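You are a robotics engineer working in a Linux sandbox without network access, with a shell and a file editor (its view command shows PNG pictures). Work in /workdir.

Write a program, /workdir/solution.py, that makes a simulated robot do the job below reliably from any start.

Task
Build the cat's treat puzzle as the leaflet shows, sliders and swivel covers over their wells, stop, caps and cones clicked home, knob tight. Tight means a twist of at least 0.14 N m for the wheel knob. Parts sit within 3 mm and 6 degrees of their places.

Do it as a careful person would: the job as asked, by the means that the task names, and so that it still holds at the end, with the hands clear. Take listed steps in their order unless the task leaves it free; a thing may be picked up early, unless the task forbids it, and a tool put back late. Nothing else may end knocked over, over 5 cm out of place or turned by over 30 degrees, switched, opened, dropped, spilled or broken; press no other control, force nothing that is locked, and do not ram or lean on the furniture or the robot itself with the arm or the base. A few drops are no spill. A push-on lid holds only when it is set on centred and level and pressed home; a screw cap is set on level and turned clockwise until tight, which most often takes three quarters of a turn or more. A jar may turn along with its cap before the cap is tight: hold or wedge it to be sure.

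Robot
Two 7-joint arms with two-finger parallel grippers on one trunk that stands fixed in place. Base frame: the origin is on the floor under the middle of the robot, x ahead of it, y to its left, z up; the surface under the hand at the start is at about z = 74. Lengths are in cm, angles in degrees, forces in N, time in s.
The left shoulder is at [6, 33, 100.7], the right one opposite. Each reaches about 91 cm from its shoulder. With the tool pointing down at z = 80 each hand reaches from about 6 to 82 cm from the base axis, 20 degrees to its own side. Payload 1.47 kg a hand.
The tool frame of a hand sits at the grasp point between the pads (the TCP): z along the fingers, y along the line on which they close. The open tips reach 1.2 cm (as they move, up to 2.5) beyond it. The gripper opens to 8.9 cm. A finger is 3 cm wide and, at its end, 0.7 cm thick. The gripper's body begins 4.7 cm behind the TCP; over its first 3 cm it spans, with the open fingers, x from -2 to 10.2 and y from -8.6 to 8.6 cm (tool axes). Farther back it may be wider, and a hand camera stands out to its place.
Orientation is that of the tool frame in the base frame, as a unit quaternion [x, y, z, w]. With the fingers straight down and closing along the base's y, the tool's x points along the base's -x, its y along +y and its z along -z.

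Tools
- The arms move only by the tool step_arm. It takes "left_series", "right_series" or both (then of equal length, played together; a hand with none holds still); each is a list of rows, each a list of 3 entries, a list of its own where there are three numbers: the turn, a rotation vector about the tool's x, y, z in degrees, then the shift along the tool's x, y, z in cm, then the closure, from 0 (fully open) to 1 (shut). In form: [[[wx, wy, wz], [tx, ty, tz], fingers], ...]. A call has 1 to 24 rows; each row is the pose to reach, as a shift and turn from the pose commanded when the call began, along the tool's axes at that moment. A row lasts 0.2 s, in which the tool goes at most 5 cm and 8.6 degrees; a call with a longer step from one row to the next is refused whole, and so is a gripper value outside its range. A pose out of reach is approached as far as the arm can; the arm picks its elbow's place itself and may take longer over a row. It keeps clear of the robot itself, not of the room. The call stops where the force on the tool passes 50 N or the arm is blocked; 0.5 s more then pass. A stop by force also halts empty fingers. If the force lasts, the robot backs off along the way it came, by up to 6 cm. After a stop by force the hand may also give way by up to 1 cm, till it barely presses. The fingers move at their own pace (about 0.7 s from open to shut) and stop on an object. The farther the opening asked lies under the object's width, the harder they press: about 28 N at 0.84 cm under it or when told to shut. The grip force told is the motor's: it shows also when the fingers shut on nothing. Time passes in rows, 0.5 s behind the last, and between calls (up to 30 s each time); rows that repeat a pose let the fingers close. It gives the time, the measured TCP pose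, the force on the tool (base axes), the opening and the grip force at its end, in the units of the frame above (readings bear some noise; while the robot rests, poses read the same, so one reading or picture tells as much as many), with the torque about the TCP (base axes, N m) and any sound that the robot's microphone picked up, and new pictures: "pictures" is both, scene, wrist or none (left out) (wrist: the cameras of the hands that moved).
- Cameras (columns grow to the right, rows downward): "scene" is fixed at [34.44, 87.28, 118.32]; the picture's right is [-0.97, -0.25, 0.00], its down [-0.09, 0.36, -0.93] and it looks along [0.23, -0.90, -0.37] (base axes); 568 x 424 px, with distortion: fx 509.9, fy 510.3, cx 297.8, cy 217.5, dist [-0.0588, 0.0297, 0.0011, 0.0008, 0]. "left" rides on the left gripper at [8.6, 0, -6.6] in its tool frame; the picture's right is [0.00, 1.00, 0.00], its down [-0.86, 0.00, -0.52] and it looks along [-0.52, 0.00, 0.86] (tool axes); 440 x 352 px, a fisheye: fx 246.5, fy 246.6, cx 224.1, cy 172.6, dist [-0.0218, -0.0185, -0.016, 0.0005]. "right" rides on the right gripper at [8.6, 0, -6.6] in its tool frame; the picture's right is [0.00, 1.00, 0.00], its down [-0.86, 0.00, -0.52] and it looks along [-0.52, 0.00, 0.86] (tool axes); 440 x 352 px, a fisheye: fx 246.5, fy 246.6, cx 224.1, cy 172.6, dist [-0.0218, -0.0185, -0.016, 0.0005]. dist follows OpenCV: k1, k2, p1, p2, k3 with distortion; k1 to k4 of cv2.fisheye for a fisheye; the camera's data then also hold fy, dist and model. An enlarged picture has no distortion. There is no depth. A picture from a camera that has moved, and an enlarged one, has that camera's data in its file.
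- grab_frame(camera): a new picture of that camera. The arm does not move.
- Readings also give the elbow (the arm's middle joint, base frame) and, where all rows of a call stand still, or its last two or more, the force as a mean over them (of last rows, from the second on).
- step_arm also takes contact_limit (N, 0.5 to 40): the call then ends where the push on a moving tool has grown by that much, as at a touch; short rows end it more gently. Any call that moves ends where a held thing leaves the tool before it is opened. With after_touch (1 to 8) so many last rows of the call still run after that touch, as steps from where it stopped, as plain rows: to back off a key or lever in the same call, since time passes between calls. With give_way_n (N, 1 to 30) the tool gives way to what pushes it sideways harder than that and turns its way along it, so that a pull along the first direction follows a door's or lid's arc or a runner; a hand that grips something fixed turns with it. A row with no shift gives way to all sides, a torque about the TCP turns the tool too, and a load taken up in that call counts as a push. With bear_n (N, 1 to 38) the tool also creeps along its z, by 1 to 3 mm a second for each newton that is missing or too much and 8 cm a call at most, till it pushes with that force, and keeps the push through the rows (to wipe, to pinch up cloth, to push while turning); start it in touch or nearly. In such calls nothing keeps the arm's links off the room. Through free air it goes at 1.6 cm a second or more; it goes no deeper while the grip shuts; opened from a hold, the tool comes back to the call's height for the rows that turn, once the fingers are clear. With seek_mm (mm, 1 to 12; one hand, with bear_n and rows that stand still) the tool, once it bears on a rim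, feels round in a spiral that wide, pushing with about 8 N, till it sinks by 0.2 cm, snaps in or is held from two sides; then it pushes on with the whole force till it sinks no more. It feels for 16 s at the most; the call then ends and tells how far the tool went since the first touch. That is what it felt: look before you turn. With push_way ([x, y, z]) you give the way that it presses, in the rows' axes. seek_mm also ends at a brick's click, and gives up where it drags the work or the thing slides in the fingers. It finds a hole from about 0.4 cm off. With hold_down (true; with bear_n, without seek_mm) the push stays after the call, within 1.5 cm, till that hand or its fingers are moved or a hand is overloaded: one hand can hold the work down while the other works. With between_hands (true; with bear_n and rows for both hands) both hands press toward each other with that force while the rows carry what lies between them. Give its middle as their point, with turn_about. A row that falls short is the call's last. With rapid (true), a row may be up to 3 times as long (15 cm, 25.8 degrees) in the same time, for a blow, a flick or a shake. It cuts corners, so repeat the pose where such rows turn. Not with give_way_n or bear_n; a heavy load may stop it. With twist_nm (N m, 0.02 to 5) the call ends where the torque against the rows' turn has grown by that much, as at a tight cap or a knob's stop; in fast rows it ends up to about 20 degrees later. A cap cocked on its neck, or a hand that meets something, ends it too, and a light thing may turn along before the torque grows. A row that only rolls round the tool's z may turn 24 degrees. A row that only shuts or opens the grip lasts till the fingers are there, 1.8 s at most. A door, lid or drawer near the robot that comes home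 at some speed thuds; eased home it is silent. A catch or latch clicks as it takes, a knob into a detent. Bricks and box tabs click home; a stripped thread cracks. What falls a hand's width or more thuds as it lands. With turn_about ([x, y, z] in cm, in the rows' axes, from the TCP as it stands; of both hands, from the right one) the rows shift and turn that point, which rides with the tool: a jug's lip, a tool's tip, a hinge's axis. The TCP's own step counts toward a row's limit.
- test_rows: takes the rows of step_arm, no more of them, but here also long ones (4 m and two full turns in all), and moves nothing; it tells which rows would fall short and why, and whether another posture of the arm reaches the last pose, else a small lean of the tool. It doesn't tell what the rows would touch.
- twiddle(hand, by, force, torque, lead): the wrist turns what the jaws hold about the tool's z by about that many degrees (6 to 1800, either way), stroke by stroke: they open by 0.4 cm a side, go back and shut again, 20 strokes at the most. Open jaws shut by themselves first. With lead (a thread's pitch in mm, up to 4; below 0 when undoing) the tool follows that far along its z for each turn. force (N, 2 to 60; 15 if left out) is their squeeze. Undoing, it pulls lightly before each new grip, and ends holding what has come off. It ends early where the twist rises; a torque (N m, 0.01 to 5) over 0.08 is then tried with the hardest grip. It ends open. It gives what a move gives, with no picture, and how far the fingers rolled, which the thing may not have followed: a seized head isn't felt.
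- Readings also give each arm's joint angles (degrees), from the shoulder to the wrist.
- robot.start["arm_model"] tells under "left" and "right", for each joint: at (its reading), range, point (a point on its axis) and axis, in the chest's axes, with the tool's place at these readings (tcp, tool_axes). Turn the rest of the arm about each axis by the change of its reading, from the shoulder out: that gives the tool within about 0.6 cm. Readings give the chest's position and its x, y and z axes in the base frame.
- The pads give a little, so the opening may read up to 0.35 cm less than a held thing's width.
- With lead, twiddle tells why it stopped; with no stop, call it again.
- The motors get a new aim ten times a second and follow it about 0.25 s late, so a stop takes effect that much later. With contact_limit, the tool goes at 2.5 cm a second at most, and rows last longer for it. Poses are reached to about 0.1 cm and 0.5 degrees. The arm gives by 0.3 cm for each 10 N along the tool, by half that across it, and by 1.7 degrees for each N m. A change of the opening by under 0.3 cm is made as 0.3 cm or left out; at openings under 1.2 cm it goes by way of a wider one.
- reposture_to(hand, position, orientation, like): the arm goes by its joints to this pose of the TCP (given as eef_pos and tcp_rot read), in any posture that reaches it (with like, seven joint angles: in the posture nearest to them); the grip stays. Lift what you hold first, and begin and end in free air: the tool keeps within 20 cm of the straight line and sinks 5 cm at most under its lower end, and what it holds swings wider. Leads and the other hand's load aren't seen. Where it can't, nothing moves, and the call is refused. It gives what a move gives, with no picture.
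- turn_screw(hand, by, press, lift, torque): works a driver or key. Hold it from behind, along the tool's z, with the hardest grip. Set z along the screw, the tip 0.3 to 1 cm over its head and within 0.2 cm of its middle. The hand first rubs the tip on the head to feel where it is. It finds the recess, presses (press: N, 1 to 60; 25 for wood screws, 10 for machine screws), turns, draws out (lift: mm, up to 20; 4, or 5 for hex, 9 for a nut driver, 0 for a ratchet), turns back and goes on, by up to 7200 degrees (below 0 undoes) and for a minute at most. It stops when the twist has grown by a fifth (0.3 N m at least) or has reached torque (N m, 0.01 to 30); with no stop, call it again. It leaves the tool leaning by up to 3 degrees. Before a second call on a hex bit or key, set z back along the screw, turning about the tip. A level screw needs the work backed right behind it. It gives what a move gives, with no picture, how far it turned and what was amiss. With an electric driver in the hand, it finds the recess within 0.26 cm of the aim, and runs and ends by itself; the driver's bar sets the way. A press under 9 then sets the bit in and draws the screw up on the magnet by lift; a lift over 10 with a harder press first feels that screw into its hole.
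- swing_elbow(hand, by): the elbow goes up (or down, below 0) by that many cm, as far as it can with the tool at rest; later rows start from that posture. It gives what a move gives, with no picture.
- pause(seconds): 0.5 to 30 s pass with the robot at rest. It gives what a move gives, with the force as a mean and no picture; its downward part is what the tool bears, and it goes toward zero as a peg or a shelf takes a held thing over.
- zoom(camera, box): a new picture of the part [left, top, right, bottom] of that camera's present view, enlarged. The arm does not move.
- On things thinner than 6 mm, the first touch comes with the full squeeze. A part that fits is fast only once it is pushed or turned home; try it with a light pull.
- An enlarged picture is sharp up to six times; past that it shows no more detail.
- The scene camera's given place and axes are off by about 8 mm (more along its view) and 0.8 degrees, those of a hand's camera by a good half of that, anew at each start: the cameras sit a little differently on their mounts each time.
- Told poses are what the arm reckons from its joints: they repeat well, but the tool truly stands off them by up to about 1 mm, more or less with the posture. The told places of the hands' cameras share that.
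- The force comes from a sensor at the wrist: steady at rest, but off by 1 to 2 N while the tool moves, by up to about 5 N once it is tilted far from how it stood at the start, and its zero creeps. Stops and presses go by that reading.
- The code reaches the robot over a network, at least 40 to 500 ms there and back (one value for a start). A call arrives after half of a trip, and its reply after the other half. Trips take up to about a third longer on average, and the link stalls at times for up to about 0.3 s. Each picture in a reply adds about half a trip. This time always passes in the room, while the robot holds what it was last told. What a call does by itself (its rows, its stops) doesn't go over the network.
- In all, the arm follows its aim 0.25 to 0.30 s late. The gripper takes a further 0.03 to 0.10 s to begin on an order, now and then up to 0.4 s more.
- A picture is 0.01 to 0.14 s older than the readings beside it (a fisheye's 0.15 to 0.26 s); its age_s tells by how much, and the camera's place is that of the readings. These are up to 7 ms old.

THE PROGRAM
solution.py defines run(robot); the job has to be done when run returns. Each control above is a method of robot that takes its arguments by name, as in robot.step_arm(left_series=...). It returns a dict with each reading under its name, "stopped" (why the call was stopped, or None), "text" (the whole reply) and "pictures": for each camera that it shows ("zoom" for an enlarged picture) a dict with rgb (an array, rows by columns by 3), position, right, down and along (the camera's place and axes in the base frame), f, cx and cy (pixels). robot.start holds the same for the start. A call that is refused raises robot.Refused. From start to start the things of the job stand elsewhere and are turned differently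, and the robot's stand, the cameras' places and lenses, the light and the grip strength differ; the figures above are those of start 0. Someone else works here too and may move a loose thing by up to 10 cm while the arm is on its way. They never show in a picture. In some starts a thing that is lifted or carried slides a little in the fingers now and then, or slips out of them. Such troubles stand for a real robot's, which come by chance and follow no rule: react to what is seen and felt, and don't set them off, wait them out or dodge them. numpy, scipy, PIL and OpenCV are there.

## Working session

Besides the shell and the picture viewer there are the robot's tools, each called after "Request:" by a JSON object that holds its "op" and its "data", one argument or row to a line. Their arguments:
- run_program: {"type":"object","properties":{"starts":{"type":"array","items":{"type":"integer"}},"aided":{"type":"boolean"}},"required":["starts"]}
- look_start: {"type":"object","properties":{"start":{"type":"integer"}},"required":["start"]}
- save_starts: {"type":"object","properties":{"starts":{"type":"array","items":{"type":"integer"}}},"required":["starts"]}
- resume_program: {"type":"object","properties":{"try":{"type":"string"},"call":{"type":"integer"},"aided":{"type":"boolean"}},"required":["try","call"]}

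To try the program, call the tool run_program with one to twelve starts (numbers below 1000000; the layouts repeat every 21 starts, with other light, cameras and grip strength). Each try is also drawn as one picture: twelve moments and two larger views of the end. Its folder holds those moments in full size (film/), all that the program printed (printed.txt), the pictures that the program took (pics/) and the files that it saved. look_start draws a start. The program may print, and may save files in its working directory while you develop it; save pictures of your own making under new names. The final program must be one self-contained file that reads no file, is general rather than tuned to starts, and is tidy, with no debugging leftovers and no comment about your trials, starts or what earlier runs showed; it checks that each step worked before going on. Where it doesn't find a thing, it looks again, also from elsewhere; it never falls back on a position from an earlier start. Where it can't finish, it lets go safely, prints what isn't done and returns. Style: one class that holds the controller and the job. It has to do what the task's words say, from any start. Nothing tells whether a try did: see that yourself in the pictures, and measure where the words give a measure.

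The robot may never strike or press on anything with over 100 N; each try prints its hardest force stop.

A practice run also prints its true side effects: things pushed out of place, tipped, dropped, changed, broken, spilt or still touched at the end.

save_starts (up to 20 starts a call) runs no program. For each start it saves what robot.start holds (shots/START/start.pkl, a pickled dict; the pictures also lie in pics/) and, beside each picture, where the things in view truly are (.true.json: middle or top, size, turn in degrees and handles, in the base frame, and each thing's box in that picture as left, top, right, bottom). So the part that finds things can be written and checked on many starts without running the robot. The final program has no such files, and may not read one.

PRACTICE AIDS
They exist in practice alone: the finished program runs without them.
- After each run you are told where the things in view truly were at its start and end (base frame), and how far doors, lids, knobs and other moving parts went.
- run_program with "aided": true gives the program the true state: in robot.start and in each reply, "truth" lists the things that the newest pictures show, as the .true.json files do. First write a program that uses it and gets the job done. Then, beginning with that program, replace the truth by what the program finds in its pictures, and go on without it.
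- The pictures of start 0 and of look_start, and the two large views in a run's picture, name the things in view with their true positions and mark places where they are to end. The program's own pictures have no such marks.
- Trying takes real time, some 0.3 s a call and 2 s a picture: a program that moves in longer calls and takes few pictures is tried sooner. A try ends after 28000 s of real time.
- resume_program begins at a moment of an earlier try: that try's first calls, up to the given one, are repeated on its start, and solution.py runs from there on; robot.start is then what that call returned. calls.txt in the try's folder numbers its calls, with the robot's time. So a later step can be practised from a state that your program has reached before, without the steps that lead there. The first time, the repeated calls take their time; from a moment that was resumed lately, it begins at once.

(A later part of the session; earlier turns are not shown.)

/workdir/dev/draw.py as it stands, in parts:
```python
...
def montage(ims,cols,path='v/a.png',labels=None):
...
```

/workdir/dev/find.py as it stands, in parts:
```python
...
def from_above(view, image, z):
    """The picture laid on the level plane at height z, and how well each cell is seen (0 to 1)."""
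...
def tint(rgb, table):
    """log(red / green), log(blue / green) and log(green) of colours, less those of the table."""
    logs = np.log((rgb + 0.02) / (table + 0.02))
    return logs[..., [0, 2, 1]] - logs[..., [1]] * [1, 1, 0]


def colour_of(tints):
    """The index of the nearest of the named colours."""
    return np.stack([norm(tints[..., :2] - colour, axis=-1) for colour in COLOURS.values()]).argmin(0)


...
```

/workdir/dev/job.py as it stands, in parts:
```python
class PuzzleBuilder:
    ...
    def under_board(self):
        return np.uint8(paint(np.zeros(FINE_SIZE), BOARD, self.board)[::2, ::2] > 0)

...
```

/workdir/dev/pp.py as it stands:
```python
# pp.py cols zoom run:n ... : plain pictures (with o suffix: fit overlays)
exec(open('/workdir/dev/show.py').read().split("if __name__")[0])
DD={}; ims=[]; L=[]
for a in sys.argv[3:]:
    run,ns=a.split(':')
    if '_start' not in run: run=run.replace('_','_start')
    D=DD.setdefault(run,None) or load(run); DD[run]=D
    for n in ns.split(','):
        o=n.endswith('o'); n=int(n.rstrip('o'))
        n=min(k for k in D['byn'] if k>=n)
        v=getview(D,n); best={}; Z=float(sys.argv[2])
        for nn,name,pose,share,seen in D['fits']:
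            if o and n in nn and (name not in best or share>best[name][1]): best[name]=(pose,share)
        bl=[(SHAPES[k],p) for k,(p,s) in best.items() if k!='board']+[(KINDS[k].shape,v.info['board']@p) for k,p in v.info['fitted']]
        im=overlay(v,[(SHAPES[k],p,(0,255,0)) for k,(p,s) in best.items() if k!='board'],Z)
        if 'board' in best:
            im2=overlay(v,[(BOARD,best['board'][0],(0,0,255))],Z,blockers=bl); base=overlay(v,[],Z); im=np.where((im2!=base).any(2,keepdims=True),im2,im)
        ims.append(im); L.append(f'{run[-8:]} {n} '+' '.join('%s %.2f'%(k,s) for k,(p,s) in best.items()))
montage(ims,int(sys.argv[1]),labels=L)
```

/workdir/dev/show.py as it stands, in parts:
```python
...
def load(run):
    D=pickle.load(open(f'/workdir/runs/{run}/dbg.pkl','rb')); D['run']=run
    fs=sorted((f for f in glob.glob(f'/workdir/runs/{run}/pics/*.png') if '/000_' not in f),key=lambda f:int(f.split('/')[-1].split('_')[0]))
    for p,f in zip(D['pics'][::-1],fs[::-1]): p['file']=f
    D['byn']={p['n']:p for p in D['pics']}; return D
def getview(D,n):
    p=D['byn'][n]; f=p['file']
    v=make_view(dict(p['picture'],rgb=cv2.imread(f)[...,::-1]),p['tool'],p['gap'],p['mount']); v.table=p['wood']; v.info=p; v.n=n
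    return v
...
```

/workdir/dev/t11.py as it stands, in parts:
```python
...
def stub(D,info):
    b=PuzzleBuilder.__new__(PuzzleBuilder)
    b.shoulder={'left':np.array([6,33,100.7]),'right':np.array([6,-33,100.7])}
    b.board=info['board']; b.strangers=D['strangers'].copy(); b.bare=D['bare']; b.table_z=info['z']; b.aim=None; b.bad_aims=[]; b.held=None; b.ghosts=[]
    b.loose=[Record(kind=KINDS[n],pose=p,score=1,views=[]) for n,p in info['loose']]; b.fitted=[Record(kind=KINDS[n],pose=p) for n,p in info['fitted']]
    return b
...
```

Request:
{"op": "run_program", "data": {
  "starts": [3,7,10,5]
}}

```text
start 3: the program ran to its end; ended at 1219 s after 622 calls; force stops 0; side effects: none; picture: runs/016_start3/film.png
truly, at the start (base frame, cm): puzzle board middle [47.8, -5.4, 77.0], turned 5.0 degrees; red slider middle [71.5, -4.9, 75.3], turned -14.0 degrees; yellow slider middle [56.1, 34.3, 75.3], turned 33.0 degrees; green slider middle [84.4, 23.8, 75.3], turned 104.0 degrees; blue slider middle [44.0, 19.6, 75.3], turned -19.0 degrees; swivel cover middle [69.6, 10.7, 75.2], turned 159.0 degrees; swivel cover middle [66.4, 37.0, 75.2], turned -160.0 degrees; swivel cover middle [61.8, 22.3, 75.2], turned -74.0 degrees; treat hat middle [87.8, -31.1, 75.4], turned 13.0 degrees; treat hat middle [58.1, -40.0, 75.4], turned 163.0 degrees; treat wheel middle [42.7, -42.7, 75.3], turned -65.0 degrees; track stop middle [72.7, -35.5, 75.3], turned -104.0 degrees; pin cap middle [70.3, 28.0, 74.8], turned -140.0 degrees; pin cap middle [62.1, 16.0, 74.8], turned -105.0 degrees; pin cap middle [69.3, 19.4, 74.8], turned 169.0 degrees; paw cone middle [71.8, -21.3, 75.1], turned -148.0 degrees
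truly, at the end (base frame, cm): puzzle board middle [47.8, -5.4, 77.0], turned 5.0 degrees; red slider middle [36.8, -14.0, 77.5], turned 5.0 degrees; yellow slider middle [56.1, 34.3, 75.3], turned 33.0 degrees; green slider middle [84.4, 23.8, 75.3], turned 104.0 degrees; blue slider middle [44.0, 19.6, 75.3], turned -19.0 degrees; swivel cover middle [35.1, -0.6, 77.4], turned 5.0 degrees; swivel cover middle [66.4, 37.0, 75.2], turned -160.0 degrees; swivel cover middle [43.3, 8.1, 76.3], turned -16.0 degrees; treat hat middle [36.3, -7.7, 77.6], turned -115.0 degrees; treat hat middle [58.1, -40.0, 75.4], turned 163.0 degrees; treat wheel middle [55.1, 0.7, 77.5], turned -58.0 degrees; track stop middle [57.3, -12.1, 77.5], turned -175.0 degrees; pin cap middle [34.9, 1.8, 77.8], turned -149.0 degrees; pin cap middle [62.1, 16.0, 74.8], turned -105.0 degrees; pin cap middle [27.7, 8.3, 75.0], turned 150.0 degrees; paw cone middle [48.6, -7.2, 78.2], turned 79.0 degrees
red slider True 95; stop True 139; cover True 197; cap True 274; hat True 317; cone True 428; wheel True 475; knob True 622;

start 7: the program ran to its end; ended at 1307 s after 731 calls; force stops 0; side effects: none; picture: runs/016_start7/film.png
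truly, at the start (base frame, cm): puzzle board middle [72.5, -5.9, 77.0], turned -91.0 degrees; red slider middle [51.8, 4.3, 75.3], turned -131.0 degrees; yellow slider middle [55.0, 12.9, 75.3], turned -160.0 degrees; green slider middle [88.1, 25.8, 75.3], turned 83.0 degrees; blue slider middle [58.0, 22.3, 75.3], turned 157.0 degrees; swivel cover middle [72.5, 33.8, 75.2], turned -46.0 degrees; swivel cover middle [50.8, 36.3, 75.2], turned -155.0 degrees; swivel cover middle [68.4, 16.9, 75.2], turned -100.0 degrees; treat hat middle [59.6, -28.3, 75.4], turned -146.0 degrees; treat hat middle [56.2, -19.8, 75.4], turned -1.0 degrees; treat wheel middle [84.6, -35.9, 75.3], turned -172.0 degrees; track stop middle [75.2, -30.6, 75.3], turned -122.0 degrees; pin cap middle [78.8, 17.4, 74.8], turned -148.0 degrees; pin cap middle [77.7, 22.6, 74.8], turned 6.0 degrees; pin cap middle [46.0, 18.9, 74.8], turned -5.0 degrees; paw cone middle [50.8, -14.3, 75.1], turned 10.0 degrees
truly, at the end (base frame, cm): 
red slider False 146; stop True 202; cover True 253; cap True 377; hat True 435; cone True 556; wheel True 605; knob True 731;

start 10: the program ran to its end; ended at 1181 s after 571 calls; force stops 0; side effects: none; picture: runs/016_start10/film.png
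truly, at the start (base frame, cm): puzzle board middle [71.6, 3.7, 77.0], turned -90.0 degrees; red slider middle [77.7, 35.1, 75.3], turned -25.0 degrees; yellow slider middle [51.3, 29.5, 75.3], turned 20.0 degrees; green slider middle [58.9, 27.6, 75.3], turned -100.0 degrees; blue slider middle [69.9, 50.1, 75.3], turned 48.0 degrees; swivel cover middle [53.8, 8.0, 75.2], turned 10.0 degrees; swivel cover middle [71.8, 24.7, 75.2], turned -42.0 degrees; swivel cover middle [85.7, 33.2, 75.2], turned 6.0 degrees; treat hat middle [58.5, -42.4, 75.4], turned -38.0 degrees; treat hat middle [77.1, -17.9, 75.4], turned 32.0 degrees; treat wheel middle [66.3, -27.8, 75.3], turned 127.0 degrees; track stop middle [46.2, 0.7, 75.3], turned -50.0 degrees; pin cap middle [63.7, 44.8, 74.8], turned 148.0 degrees; pin cap middle [80.8, 23.3, 74.8], turned 179.0 degrees; pin cap middle [47.9, 10.5, 74.8], turned -79.0 degrees; paw cone middle [88.4, -26.3, 75.1], turned -157.0 degrees
truly, at the end (base frame, cm): puzzle board middle [71.6, 3.7, 77.0], turned -90.0 degrees; red slider middle [64.1, 15.6, 77.5], turned -89.0 degrees; yellow slider middle [51.3, 29.5, 75.3], turned 20.0 degrees; green slider middle [58.9, 27.6, 75.3], turned -100.0 degrees; blue slider middle [69.9, 50.1, 75.3], turned 48.0 degrees; swivel cover middle [77.6, 16.0, 77.4], turned -90.0 degrees; swivel cover middle [71.8, 24.7, 75.2], turned -42.0 degrees; swivel cover middle [85.7, 33.2, 75.2], turned 6.0 degrees; treat hat middle [58.5, -42.4, 75.4], turned -38.0 degrees; treat hat middle [70.3, 15.5, 77.6], turned 71.0 degrees; treat wheel middle [77.0, -4.1, 77.5], turned 152.0 degrees; track stop middle [64.1, -5.2, 77.5], turned -90.0 degrees; pin cap middle [63.7, 44.8, 74.8], turned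 148.0 degrees; pin cap middle [79.9, 16.0, 77.8], turned 179.0 degrees; pin cap middle [63.9, 10.1, 76.2], turned 48.0 degrees; paw cone middle [69.8, 3.1, 78.2], turned -89.0 degrees
red slider True 104; stop True 163; cover True 212; cap True 284; hat True 345; cone True 452; wheel True 502; knob True 571;

start 5: the program ran to its end; ended at 1517 s after 835 calls; force stops 0; side effects: none; picture: runs/016_start5/film.png
truly, at the start (base frame, cm): puzzle board middle [57.8, 5.4, 77.0], turned 87.0 degrees; red slider middle [61.2, 31.4, 75.3], turned 100.0 degrees; yellow slider middle [60.5, 38.5, 75.3], turned 99.0 degrees; green slider middle [87.1, 32.3, 75.3], turned -155.0 degrees; blue slider middle [73.4, 2.9, 75.3], turned -51.0 degrees; swivel cover middle [54.2, 48.5, 75.2], turned -118.0 degrees; swivel cover middle [46.0, 43.2, 75.2], turned -168.0 degrees; swivel cover middle [77.9, 40.6, 75.2], turned 68.0 degrees; treat hat middle [37.9, -1.6, 75.4], turned 55.0 degrees; treat hat middle [38.8, -12.9, 75.4], turned 86.0 degrees; treat wheel middle [76.9, -37.6, 75.3], turned 44.0 degrees; track stop middle [73.3, -15.1, 75.3], turned -71.0 degrees; pin cap middle [50.1, 33.4, 74.8], turned 67.0 degrees; pin cap middle [67.4, 30.7, 74.8], turned -147.0 degrees; pin cap middle [51.5, 28.2, 74.8], turned 35.0 degrees; paw cone middle [66.7, -38.0, 75.1], turned 76.0 degrees
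truly, at the end (base frame, cm): puzzle board middle [57.8, 5.4, 77.0], turned 87.0 degrees; red slider middle [64.8, -6.7, 77.5], turned 87.0 degrees; yellow slider middle [60.5, 38.5, 75.3], turned 99.0 degrees; green slider middle [87.1, 32.3, 75.3], turned -155.0 degrees; blue slider middle [74.0, 2.9, 75.3], turned -50.0 degrees; swivel cover middle [54.2, 48.5, 75.2], turned -118.0 degrees; swivel cover middle [51.2, -6.5, 77.4], turned 87.0 degrees; swivel cover middle [61.6, 11.2, 78.1], turned 71.0 degrees; treat hat middle [58.7, -6.4, 77.6], turned -5.0 degrees; treat hat middle [52.1, -19.9, 76.1], turned 90.0 degrees; treat wheel middle [54.5, 3.9, 77.5], turned 78.0 degrees; track stop middle [65.7, 13.9, 77.5], turned 88.0 degrees; pin cap middle [48.8, -6.4, 77.8], turned 68.0 degrees; pin cap middle [67.4, 30.7, 74.8], turned -147.0 degrees; pin cap middle [51.5, 28.2, 74.8], turned 35.0 degrees; paw cone middle [66.7, -38.0, 75.1], turned 76.0 degrees
red slider True 102; stop True 155; cover True 219; cap True 316; hat True 367; cone True 489; wheel False 724; knob True 835;
```

```bash
cd /workdir; for s in 3 7 10 5; do echo "--- $s"; grep -E '!!|>> (put|take|surv)|leant|REFUSED|found|END|^==|picked.*relay|Trace' runs/016_start$s/log.txt | grep -v '(test)' | sed 's/RuntimeError//; s/ cost.*//; s/picked //; s/ t=.*//; s/ relay//' | cut -c1-110 | tr '\n' ';' | sed 's/;==/\n==/g'; echo; done
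```

```text
--- 3
== red slider #2; >> survey #2; found red[68.2 -6.6 75.3]0.88/0
== stop #95; found sto[60.7 -18.2 75.3]0.91/0
== cover #139; found ; >> survey #157
== cap #197; found cap[41.7 2.8 77.0]0.81/1; left[28 7] pitch -28
== hat #274; found hat[44.8 -19.3 75.4]0.95/0
== cone #317; right[47 -22] pitch 0; right[48 -24] pitch 60; found con[46.0 -7.8 77.3]0.84/105; right[47 -22] pitch -5; right[52 -28] pitch 60
== wheel #428; found whe[50.3 -19.3 76.9]0.81/25; right[48 -24] pitch 6
== knob #475; found kno[56.4 -13.9 78.6]0.88/93; right[48 -23] pitch -0; right[48 -24] pitch 60; right[53 -28] pitch 60; left[48 -24] pitch -35;END calls 622 real 1321 cpu 165;
--- 7
== red slider #2; >> survey #2; found red[55.1 -5.4 75.5]0.76/141;!! grasp #74 ('the fingers did not close on the red slider');!! inspect #77 ('the red slider is not where it was'); found red[55.9 -5.8 77.3]0.81/1;!! grasp #92 ('the fingers did not close on the red slider'); >> survey #93;!! inspect #114 ('the red slider is not where it was'); found red[55.9 -5.8 77.3]0.81/1;!! grasp #129 ('the fingers did not close on the red slider');!! inspect #132 ('the red slider is not where it was'); found red[55.9 -5.8 77.3]0.81/1;!! grasp #146 ('the fingers did not close on the red slider')
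== stop #146; found sto[66.9 -17.2 78.5]0.79/4; right[52 -32] pitch -1
== cover #202; found cov[76.4 8.7 77.5]0.92/2; left[60 30] pitch 10
== cap #253; found cap[78.5 10.0 75.1]0.91/90;#289 reposture_to REFUSED it found no way there; nothing moved;#290 reposture_to REFUSED it found no way there; nothing moved;#291 reposture_to REFUSED it found no way there; nothing moved;#292 reposture_to REFUSED it found no way there; nothing moved;#293 reposture_to REFUSED it found no way there; nothing moved;#294 reposture_to REFUSED it found no way there; nothing moved;#295 reposture_to REFUSED it found no way there; nothing moved;#296 reposture_to REFUSED it found no way there; nothing moved;#297 reposture_to REFUSED it found no way there; nothing moved;#298 reposture_to REFUSED it found no way there; nothing moved;#299 reposture_to REFUSED it found no way there; nothing moved;#300 reposture_to REFUSED it found no way there; nothing moved;!! travel #302 ('the left arm does not get there'); >> put_aside #303;#315 reposture_to REFUSED it found no way there; nothing moved;#316 reposture_to REFUSED it found no way there; nothing moved;#317 reposture_to REFUSED it found no way there; nothing moved;#318 reposture_to REFUSED it found no way there; nothing moved;#319 reposture_to REFUSED it found no way there; nothing moved;#320 reposture_to REFUSED it found no way there; nothing moved;#321 reposture_to REFUSED it found no way there; nothing moved;#322 reposture_to REFUSED it found no way there; nothing moved;#323 reposture_to REFUSED it found no way there; nothing moved;#324 reposture_to REFUSED it found no way there; nothing moved;#325 reposture_to REFUSED it found no way there; nothing moved;#326 reposture_to REFUSED it found no way there; nothing moved;!! travel #330 ('the left arm does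 not get there'); >> put_aside #331
== hat #377; found hat[69.0 3.7 78.3]0.93/20; right[48 4] pitch 13
== cone #435; left[52 -24] pitch -35; found con[60.7 -14.6 75.2]0.90/90; right[47 -10] pitch 0; right[48 -8] pitch 60
== wheel #556; found whe[80.8 -23.8 76.6]0.85/20; right[56 -20] pitch 10
== knob #605; found kno[72.7 -18.6 77.1]0.95/8; right[52 -20] pitch 1; right[57 -20] pitch 60; right[53 -16] pitch -0; left[52 -12] pitch 60;END calls 731 real 1381 cpu 180;
--- 10
== red slider #2; >> survey #2; found red[64.1 -4.0 78.0]0.79/14; right[52 -20] pitch 7
== stop #104; found sto[63.7 -4.6 77.9]0.78/13; right[52 -20] pitch -0
== cover #163; found cov[69.4 13.8 78.2]0.78/6; left[54 12] pitch -5
== cap #212; found ; >> survey #230
== hat #284; found hat[74.8 -6.8 77.3]0.94/2; right[48 4] pitch 10
== cone #345; right[57 -14] pitch 20; right[56 -12] pitch 55; found con[52.5 -6.3 75.1]0.87/90; right[56 -24] pitch 55
== wheel #452; found whe[73.7 -14.4 76.5]0.88/19; right[60 -24] pitch -0
== knob #502; found kno[74.4 -4.1 78.4]0.90/63; left[56 -16] pitch 33;END calls 571 real 1291 cpu 197;
--- 5
== red slider #2; >> survey #2; found red[64.8 18.2 78.0]0.78/21; left[60 28] pitch 19
== stop #102; found sto[71.7 6.9 75.3]0.82/0
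== cover #155; found cov[61.5 11.2 78.2]0.79/18;!! inspect #173 ('the cover is not where it was'); found ; >> survey #179
== cap #219; found cap[50.5 1.9 77.0]0.82/14; left[56 -16] pitch -34
== hat #316; found hat[47.7 -13.8 76.4]0.89/26; right[53 -20] pitch 30
== cone #367; left[48 -28] pitch 55;#394 reposture_to REFUSED it found no way there; nothing moved;#395 reposture_to REFUSED it found no way there; nothing moved;#396 reposture_to REFUSED it found no way there; nothing moved;#397 reposture_to REFUSED it found no way there; nothing moved;#398 reposture_to REFUSED it found no way there; nothing moved;#399 reposture_to REFUSED it found no way there; nothing moved;#400 reposture_to REFUSED it found no way there; nothing moved;#401 reposture_to REFUSED it found no way there; nothing moved;#402 reposture_to REFUSED it found no way there; nothing moved;#403 reposture_to REFUSED it found no way there; nothing moved;#404 reposture_to REFUSED it found no way there; nothing moved; >> put_aside #430;!! travel #432 ('the right arm was stopped in row 6 (right hand): the held thing left the tool; the commanded ; found con[32.9 1.1 75.1]0.91/90; left[32 0] pitch 60
== wheel #489; found ; >> survey #510;!! inspect #532 ('the wheel is not where it was'); found ; >> survey #538;!! inspect #563 ('the wheel is not where it was'); found ; >> survey #569;!! inspect #594 ('the wheel is not where it was'); found ; >> survey #604;!! inspect #629 ('the wheel is not where it was'); found ; >> survey #636;!! inspect #661 ('the wheel is not where it was'); found ; >> survey #667;!! inspect #692 ('the wheel is not where it was'); found ; >> survey #699;!! inspect #724 ('the wheel is not where it was')
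== knob #724; found kno[48.0 11.4 77.2]0.85/5; right[36 13] pitch 47; left[40 8] pitch -36;END calls 835 real 1687 cpu 356;
```

```bash
cd /workdir; sed -n '/found cap/,/put_aside #303/p' runs/016_start7/log.txt | grep -v 'REFUSED\|make_out' | cut -c1-200; echo; sed -n '/== cone/,/#404/p' runs/016_start5/log.txt | grep -v 'make_out' | cut -c1-170 | tail -n +2 | grep -v '#39[5-9] rep\|#40. rep'; python3 - <<'EOF'
import pickle,numpy as np
np.set_printoptions(precision=0,suppress=True,linewidth=150)
for r,a,b in (('016_start7',272,303),('016_start5',386,408)):
    D=pickle.load(open(f'/workdir/runs/{r}/dbg.pkl','rb'))
    for n,name,hand,t,j,e,p in D['arm']:
        if a<=n<=b: print(n,name[:5],hand[0],np.array(j),np.array(e),np.array(p))
EOF
python3 dev/pp.py 4 1 016_5:173o,494,496,498 016_3:150,152,154,156
```

```text
 found cap[78.5 10.0 75.1]0.91/90
  hole cap 1.02 False
 inspect #275 left [46.12 18.86 74.85] moved [-0.02 -0.17 -0.01] score 0.96 tilt 0
 #281 l step contact=6 [46.26 19.47 77.31] F [-0.3 -1.2 1.3] Tz 0.00 gap 3.36  
 picked left final pitch 30 cost 8.0 gap 1.96 [-13 41 16 100 -156 -50 58]
 #285 l step  [67.11 11.58 81.33] F [-1.9 -1.6 0.7] Tz 0.16 gap 1.96  left hand out of reach, approached as far as the arm can: row 1 (row 1: the arm is stretched; short by 1.2 cm and 2.0 degrees)
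 #286 l step  [66.92 11.62 86.15] F [-2.0 -1.5 0.9] Tz 0.16 gap 1.96  left hand out of reach, approached as far as the arm can: row 2 (row 2: the arm is stretched; short by 1.0 cm and 0.0 degrees)
  elbow #288 swing left [10 30 130] [96 9 -117 102 -172 -82 157]
 parked left [10 78 -11 21 -140 -69 110]
 #302 l step  [68.58 15.56 89.68] F [-2.1 -0.9 0.1] Tz 0.10 gap 1.96  left hand out of reach, approached as far as the arm can: row 3 (row 3: the arm is stretched; short by 2.9 cm and 3.0 degrees)
!! travel #302 RuntimeError('the left arm does not get there')
 >> recover #302
 #303 r paus seconds=1 [36.00 -40.01 108.07] F [-0.2 0.5 0.4] Tz 0.00 gap 7.00  
 >> put_aside #303

 parked right [14 29 16 96 -10 56 51]
  elbow #371 swing left [-4 35 129] [20 -30 17 147 -3 46 35]
 inspect #374 left [48.33 -34.85 75.18] moved [-0.08 -0.11 0.08] score 0.98 tilt 90
  elbow #378 swing left [-6 33 128] [-3 -33 -7 128 -4 85 -8]
 parked left [55 64 31 62 -88 64 107]
  elbow #382 swing left [8 20 128] [-82 -17 134 123 -38 26 84]
 #384 l step contact=6 [47.31 -34.72 76.93] F [0.1 -1.1 -0.1] Tz 0.14 gap 3.60  
 picked left relay[48 -28] pitch 55 cost 14.0 gap 2.20 [-95 -75 142 54 -26 38 93]
 #390 l step  [46.62 -31.24 81.30] F [-0.4 -1.1 -0.2] Tz 0.02 gap 2.20  left hand out of reach, approached as far as the arm can: row 2 (row 2: joint 3 at its end (1 is a
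 #391 l step  [46.55 -31.16 81.32] F [-0.2 -0.7 0.3] Tz 0.01 gap 2.20  left hand out of reach, approached as far as the arm can: row 1 (row 1: joint 3 at its end (1 is at
 #392 l step  [46.49 -31.01 81.30] F [-0.5 -0.6 0.1] Tz 0.02 gap 2.20  left hand out of reach, approached as far as the arm can: row 1 (row 1: joint 3 at its end (1 is at
 #393 l step  [46.37 -30.83 84.17] F [-0.5 -0.6 0.3] Tz 0.02 gap 2.20  left hand out of reach, approached as far as the arm can: row 2 (row 2: joint 3 at its end (1 is at
#394 reposture_to REFUSED it found no way there; nothing moved
272 step_ l [ 30.   9. -12. 129. -27.  22.  52.] [ 15.  29. 129.] [58. 17. 88.]
273 step_ l [ 45.  10. -12. 129. -37.  47. 116.] [ 14.  27. 129.] [49. 16. 84.]
274 step_ l [ 47.  14. -11. 126. -30.  57. 133.] [ 15.  25. 128.] [45. 15. 83.]
275 zoom r [-13. -33.  -0. 128.  -0.  85. -13.] [ -5. -30. 128.] [ 36. -40. 108.]
276 step_ l [ 44.   4. -13. 143. -54.  34. 114.] [ 12.  29. 130.] [45. 16. 83.]
277 step_ l [ 36.   1. -20. 149. -85.   6.  96.] [ 11.  31. 130.] [46. 17. 82.]
278 step_ l [ -37.   17.   46.  132. -154.  -13.  119.] [ 18.  37. 128.] [46. 18. 82.]
279 step_ l [ -29.   32.   34.  114. -158.  -36.   80.] [ 24.  40. 123.] [46. 19. 81.]
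280 step_ l [ -17.   40.   23.  100. -161.  -52.   64.] [ 28.  38. 120.] [46. 19. 81.]
281 step_ l [ -13.   44.   17.  100. -156.  -49.   57.] [ 30.  37. 118.] [46. 19. 77.]
282 step_ l [ -13.   43.   17.  100. -156.  -49.   57.] [ 30.  37. 119.] [46. 19. 77.]
283 step_ l [ -13.   41.   16.  100. -156.  -50.   58.] [ 29.  37. 119.] [46. 19. 79.]
284 step_ l [   8.   66.   -3.   45. -145.  -60.  100.] [ 35.  29. 108.] [66. 12. 81.]
285 step_ l [  10.   78.  -11.   21. -140.  -69.  110.] [ 35.  29. 102.] [67. 12. 81.]
286 step_ l [  19.   75.  -54.   30. -100.  -79.  102.] [ 35.  28. 105.] [67. 12. 86.]
287 step_ l [  71.   28. -112.  104. -154.  -87.  135.] [ 15.  23. 128.] [ 36.  40. 108.]
288 swing l [  96.    9. -117.  102. -172.  -82.  157.] [ 10.  30. 130.] [ 36.  40. 108.]
301 step_ l [  33.   52.  -52.   61. -128.  -68.  137.] [ 29.  23. 116.] [64. 19. 92.]
302 step_ l [  22.   70.  -57.   28. -116.  -76.  144.] [ 34.  26. 108.] [69. 16. 90.]
303 pause r [-13. -33.  -0. 128.  -0.  85. -13.] [ -5. -30. 128.] [ 36. -40. 108.]
386 step_ l [-95. -75. 142.  54. -26.  38.  93.] [ 12.   4. 104.] [ 47. -35.  78.]
387 step_ l [-99. -62. 151.  71. -30.  21.  79.] [ 13.   6. 110.] [ 47. -34.  81.]
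388 step_ l [-118.  -54.  175.   76.   -8.   18.   19.] [ 19.   9. 114.] [ 47. -33.  81.]
389 step_ l [-120.  -65.  171.   46.   18.   58.  -36.] [ 21.   9. 108.] [ 47. -32.  81.]
390 step_ l [-123.  -81.  171.   15.   16.   76.  -38.] [ 23.   8. 100.] [ 47. -31.  81.]
391 step_ l [-122.  -77.  171.   22.   15.   73.  -40.] [ 23.   8. 102.] [ 47. -31.  81.]
392 step_ l [-122.  -77.  171.   22.   15.   74.  -41.] [ 23.   8. 102.] [ 46. -31.  81.]
393 step_ l [-122.  -75.  170.   21.   15.   76.  -40.] [ 23.   8. 103.] [ 46. -31.  84.]
405 repos l [ 48. -18. -46.  97. -13.  96. -58.] [  5.  40. 130.] [ 46.  40. 116.]
406 step_ l [ 27. -39. -27. 128. -17.  88.   5.] [ -6.  42. 126.] [ 36.  40. 108.]
407 step_ l [ 56.   4. -14. 115. -11.  74. -40.] [ 11.  28. 130.] [41.  7. 95.]
408 step_ l [ 65.  31.  -7.  92. -25.  64. -66.] [ 15.  16. 123.] [ 44. -12.  87.]
```

View /workdir/v/a.png

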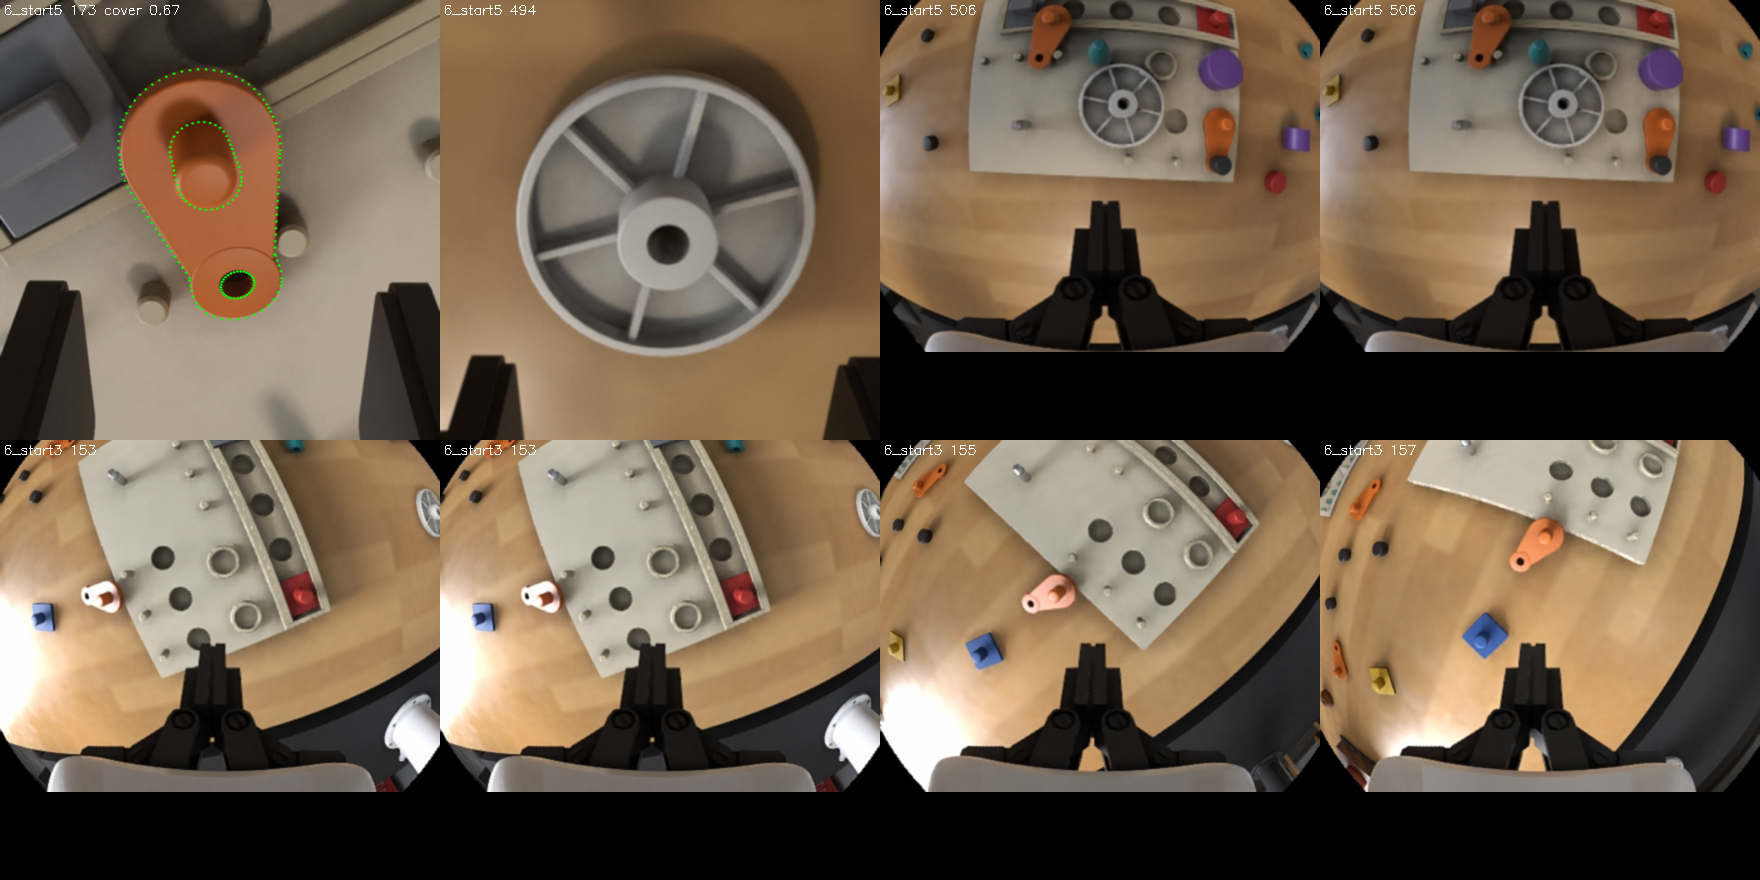

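```bash
cd /workdir; cat > dev/t15.py <<'EOF'
exec(open('/workdir/dev/t11.py').read().rsplit('if __name__',1)[0])
ims=[]
for run,ns in (('016_start5',None),('012_start0',-2),('012_start2',-2),('012_start6',-2),('012_start10',-2),('011_start3',-2),('016_start7',160),('016_start10',114)):
    D=load(run); ks=sorted(D['byn']); ks=[k for k in ks if k>500][:3] if ns is None else ks[-2:] if ns<0 else [k for k in ks if k>ns-4 and D['byn'][k]['picture'].get('dist') is not None][:3]
    vs=[getview(D,k) for k in ks]; B=vs[0].info['board']; b=stub(D,vs[0].info); on=b.under_board()>0; acc=w=0
    for v in vs:
        rgb,seen=from_above(v,v.rgb,B[2,3]+1); t=tint(rgb,v.table); d=t[...,1]-t[...,0]; m=np.median(d[on&(seen>0)])
        acc=acc+seen*(colour_of(t)==1)*((d-m)/.08).clip(0,1); w=w+seen
    im=acc/(w+.02); i,j=np.argwhere(on).mean(0).astype(int); ims.append(cv2.resize(np.uint8(np.dstack([im]*3)*255)[i-50:i+50,j-50:j+50],None,fx=3,fy=3))
montage(ims,4,labels=['']*8)
EOF
python3 dev/t15.py
```

```text
(no output)
```

View /workdir/v/a.png

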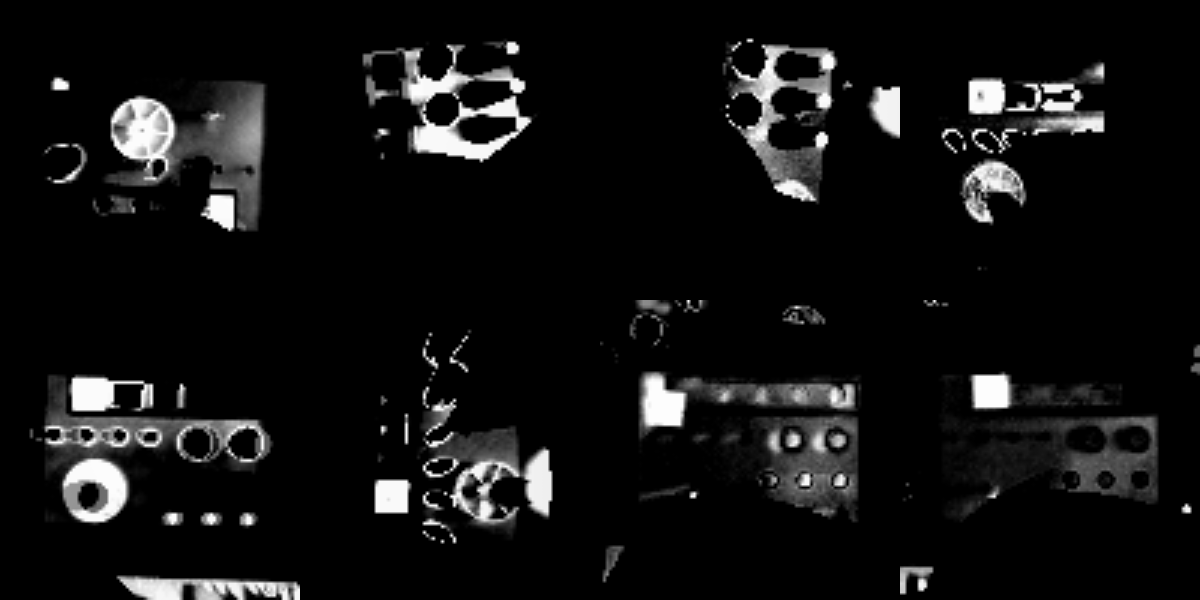

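```bash
cd /workdir; python3 - <<'EOF'
import pickle,numpy as np,glob
np.set_printoptions(precision=0,suppress=True,linewidth=150)
D=pickle.load(open(f'/workdir/runs/016_start7/dbg.pkl','rb'))
for n,name,hand,t,j,e,p in D['arm']:
    if 303<n<=352 and hand=='left' and (name!='step_arm' or n%2==0): print(n,name[:5],hand[0],np.array(j),np.array(e),np.array(p))
for r in sorted(glob.glob('/workdir/runs/01[2-6]*')):
    D=pickle.load(open(r+'/dbg.pkl','rb'))
    if 'arm' not in D: continue
    J=np.array([a[4] for a in D['arm']]); print(r[-10:],'min j6 %.0f'%J[:,5].min(),'n<10',(J[:,5]<10).sum(),'n|j5|>80',(abs(J[:,4])>80).sum(),'n|j3|>90',(abs(J[:,2])>90).sum(),'refused',open(r+'/log.txt').read().count('REFUSED'))
EOF
```

```text
304 step_ l [  21.   70.  -57.   26. -115.  -77.  145.] [ 34.  27. 108.] [68. 16. 91.]
306 swing l [  47.   54.  -62.   79. -130.  -50.  175.] [ 26.  18. 116.] [65. 22. 86.]
308 swing l [ 55.  85. -99.  86. -92. -73. 175.] [ 27.  12. 104.] [64. 24. 85.]
310 swing l [ 55.  85. -99.  86. -92. -73. 175.] [ 27.  12. 104.] [64. 25. 85.]
312 swing l [  55.   84. -102.   85.  -93.  -76.  175.] [ 27.  12. 105.] [63. 24. 87.]
314 swing l [  85.   14. -112.  103. -166.  -83.  150.] [ 11.  28. 130.] [ 36.  40. 108.]
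328 swing l [  61.   71. -102.  111. -110.  -74.  175.] [ 24.  12. 111.] [51. 35. 91.]
330 swing l [  54.   95. -115.  110.  -92.  -95.  175.] [ 27.  12. 100.] [52. 34. 89.]
332 step_ l [  53.   89. -117.  107.  -98.  -95.  175.] [ 27.  12. 104.] [52. 34. 93.]
334 swing l [  42.   20.  -56.  114. -145.  -34.  148.] [ 19.  28. 127.] [54. 35. 89.]
336 step_ l [  -8.   48.  -20.   85. -130.  -64.   53.] [ 31.  38. 116.] [56. 37. 81.]
338 step_ l [ -10.   52.  -19.   86. -127.  -62.   50.] [ 32.  39. 115.] [56. 37. 77.]
340 step_ l [  -8.   48.  -20.   86. -129.  -65.   53.] [ 30.  38. 117.] [56. 37. 81.]
342 step_ l [  13.   14.  -38.   96. -151.  -69.  100.] [ 18.  34. 128.] [ 49.  38. 102.]
344 swing l [  87.   13. -113.  103. -168.  -82.  152.] [ 11.  29. 130.] [ 36.  40. 108.]
345 repos l [-12. -33.  -1. 128.  -0.  85. -12.] [ -5.  31. 128.] [ 36.  40. 108.]
346 step_ l [  6.  -9. -22. 139.  22.  43. -81.] [  7.  35. 130.] [49. 40. 91.]
350 step_ l [   2.   27.  -18.  120.   55.   49. -130.] [ 24.  34. 125.] [56. 37. 77.]
352 step_ l [   3.   25.  -18.  120.   53.   50. -129.] [ 23.  34. 125.] [56. 37. 79.]Traceback (most recent call last):
  File "<stdin>", line 7, in <module>
FileNotFoundError: [Errno 2] No such file or directory: '/workdir/runs/013_start6/dbg.pkl'
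```

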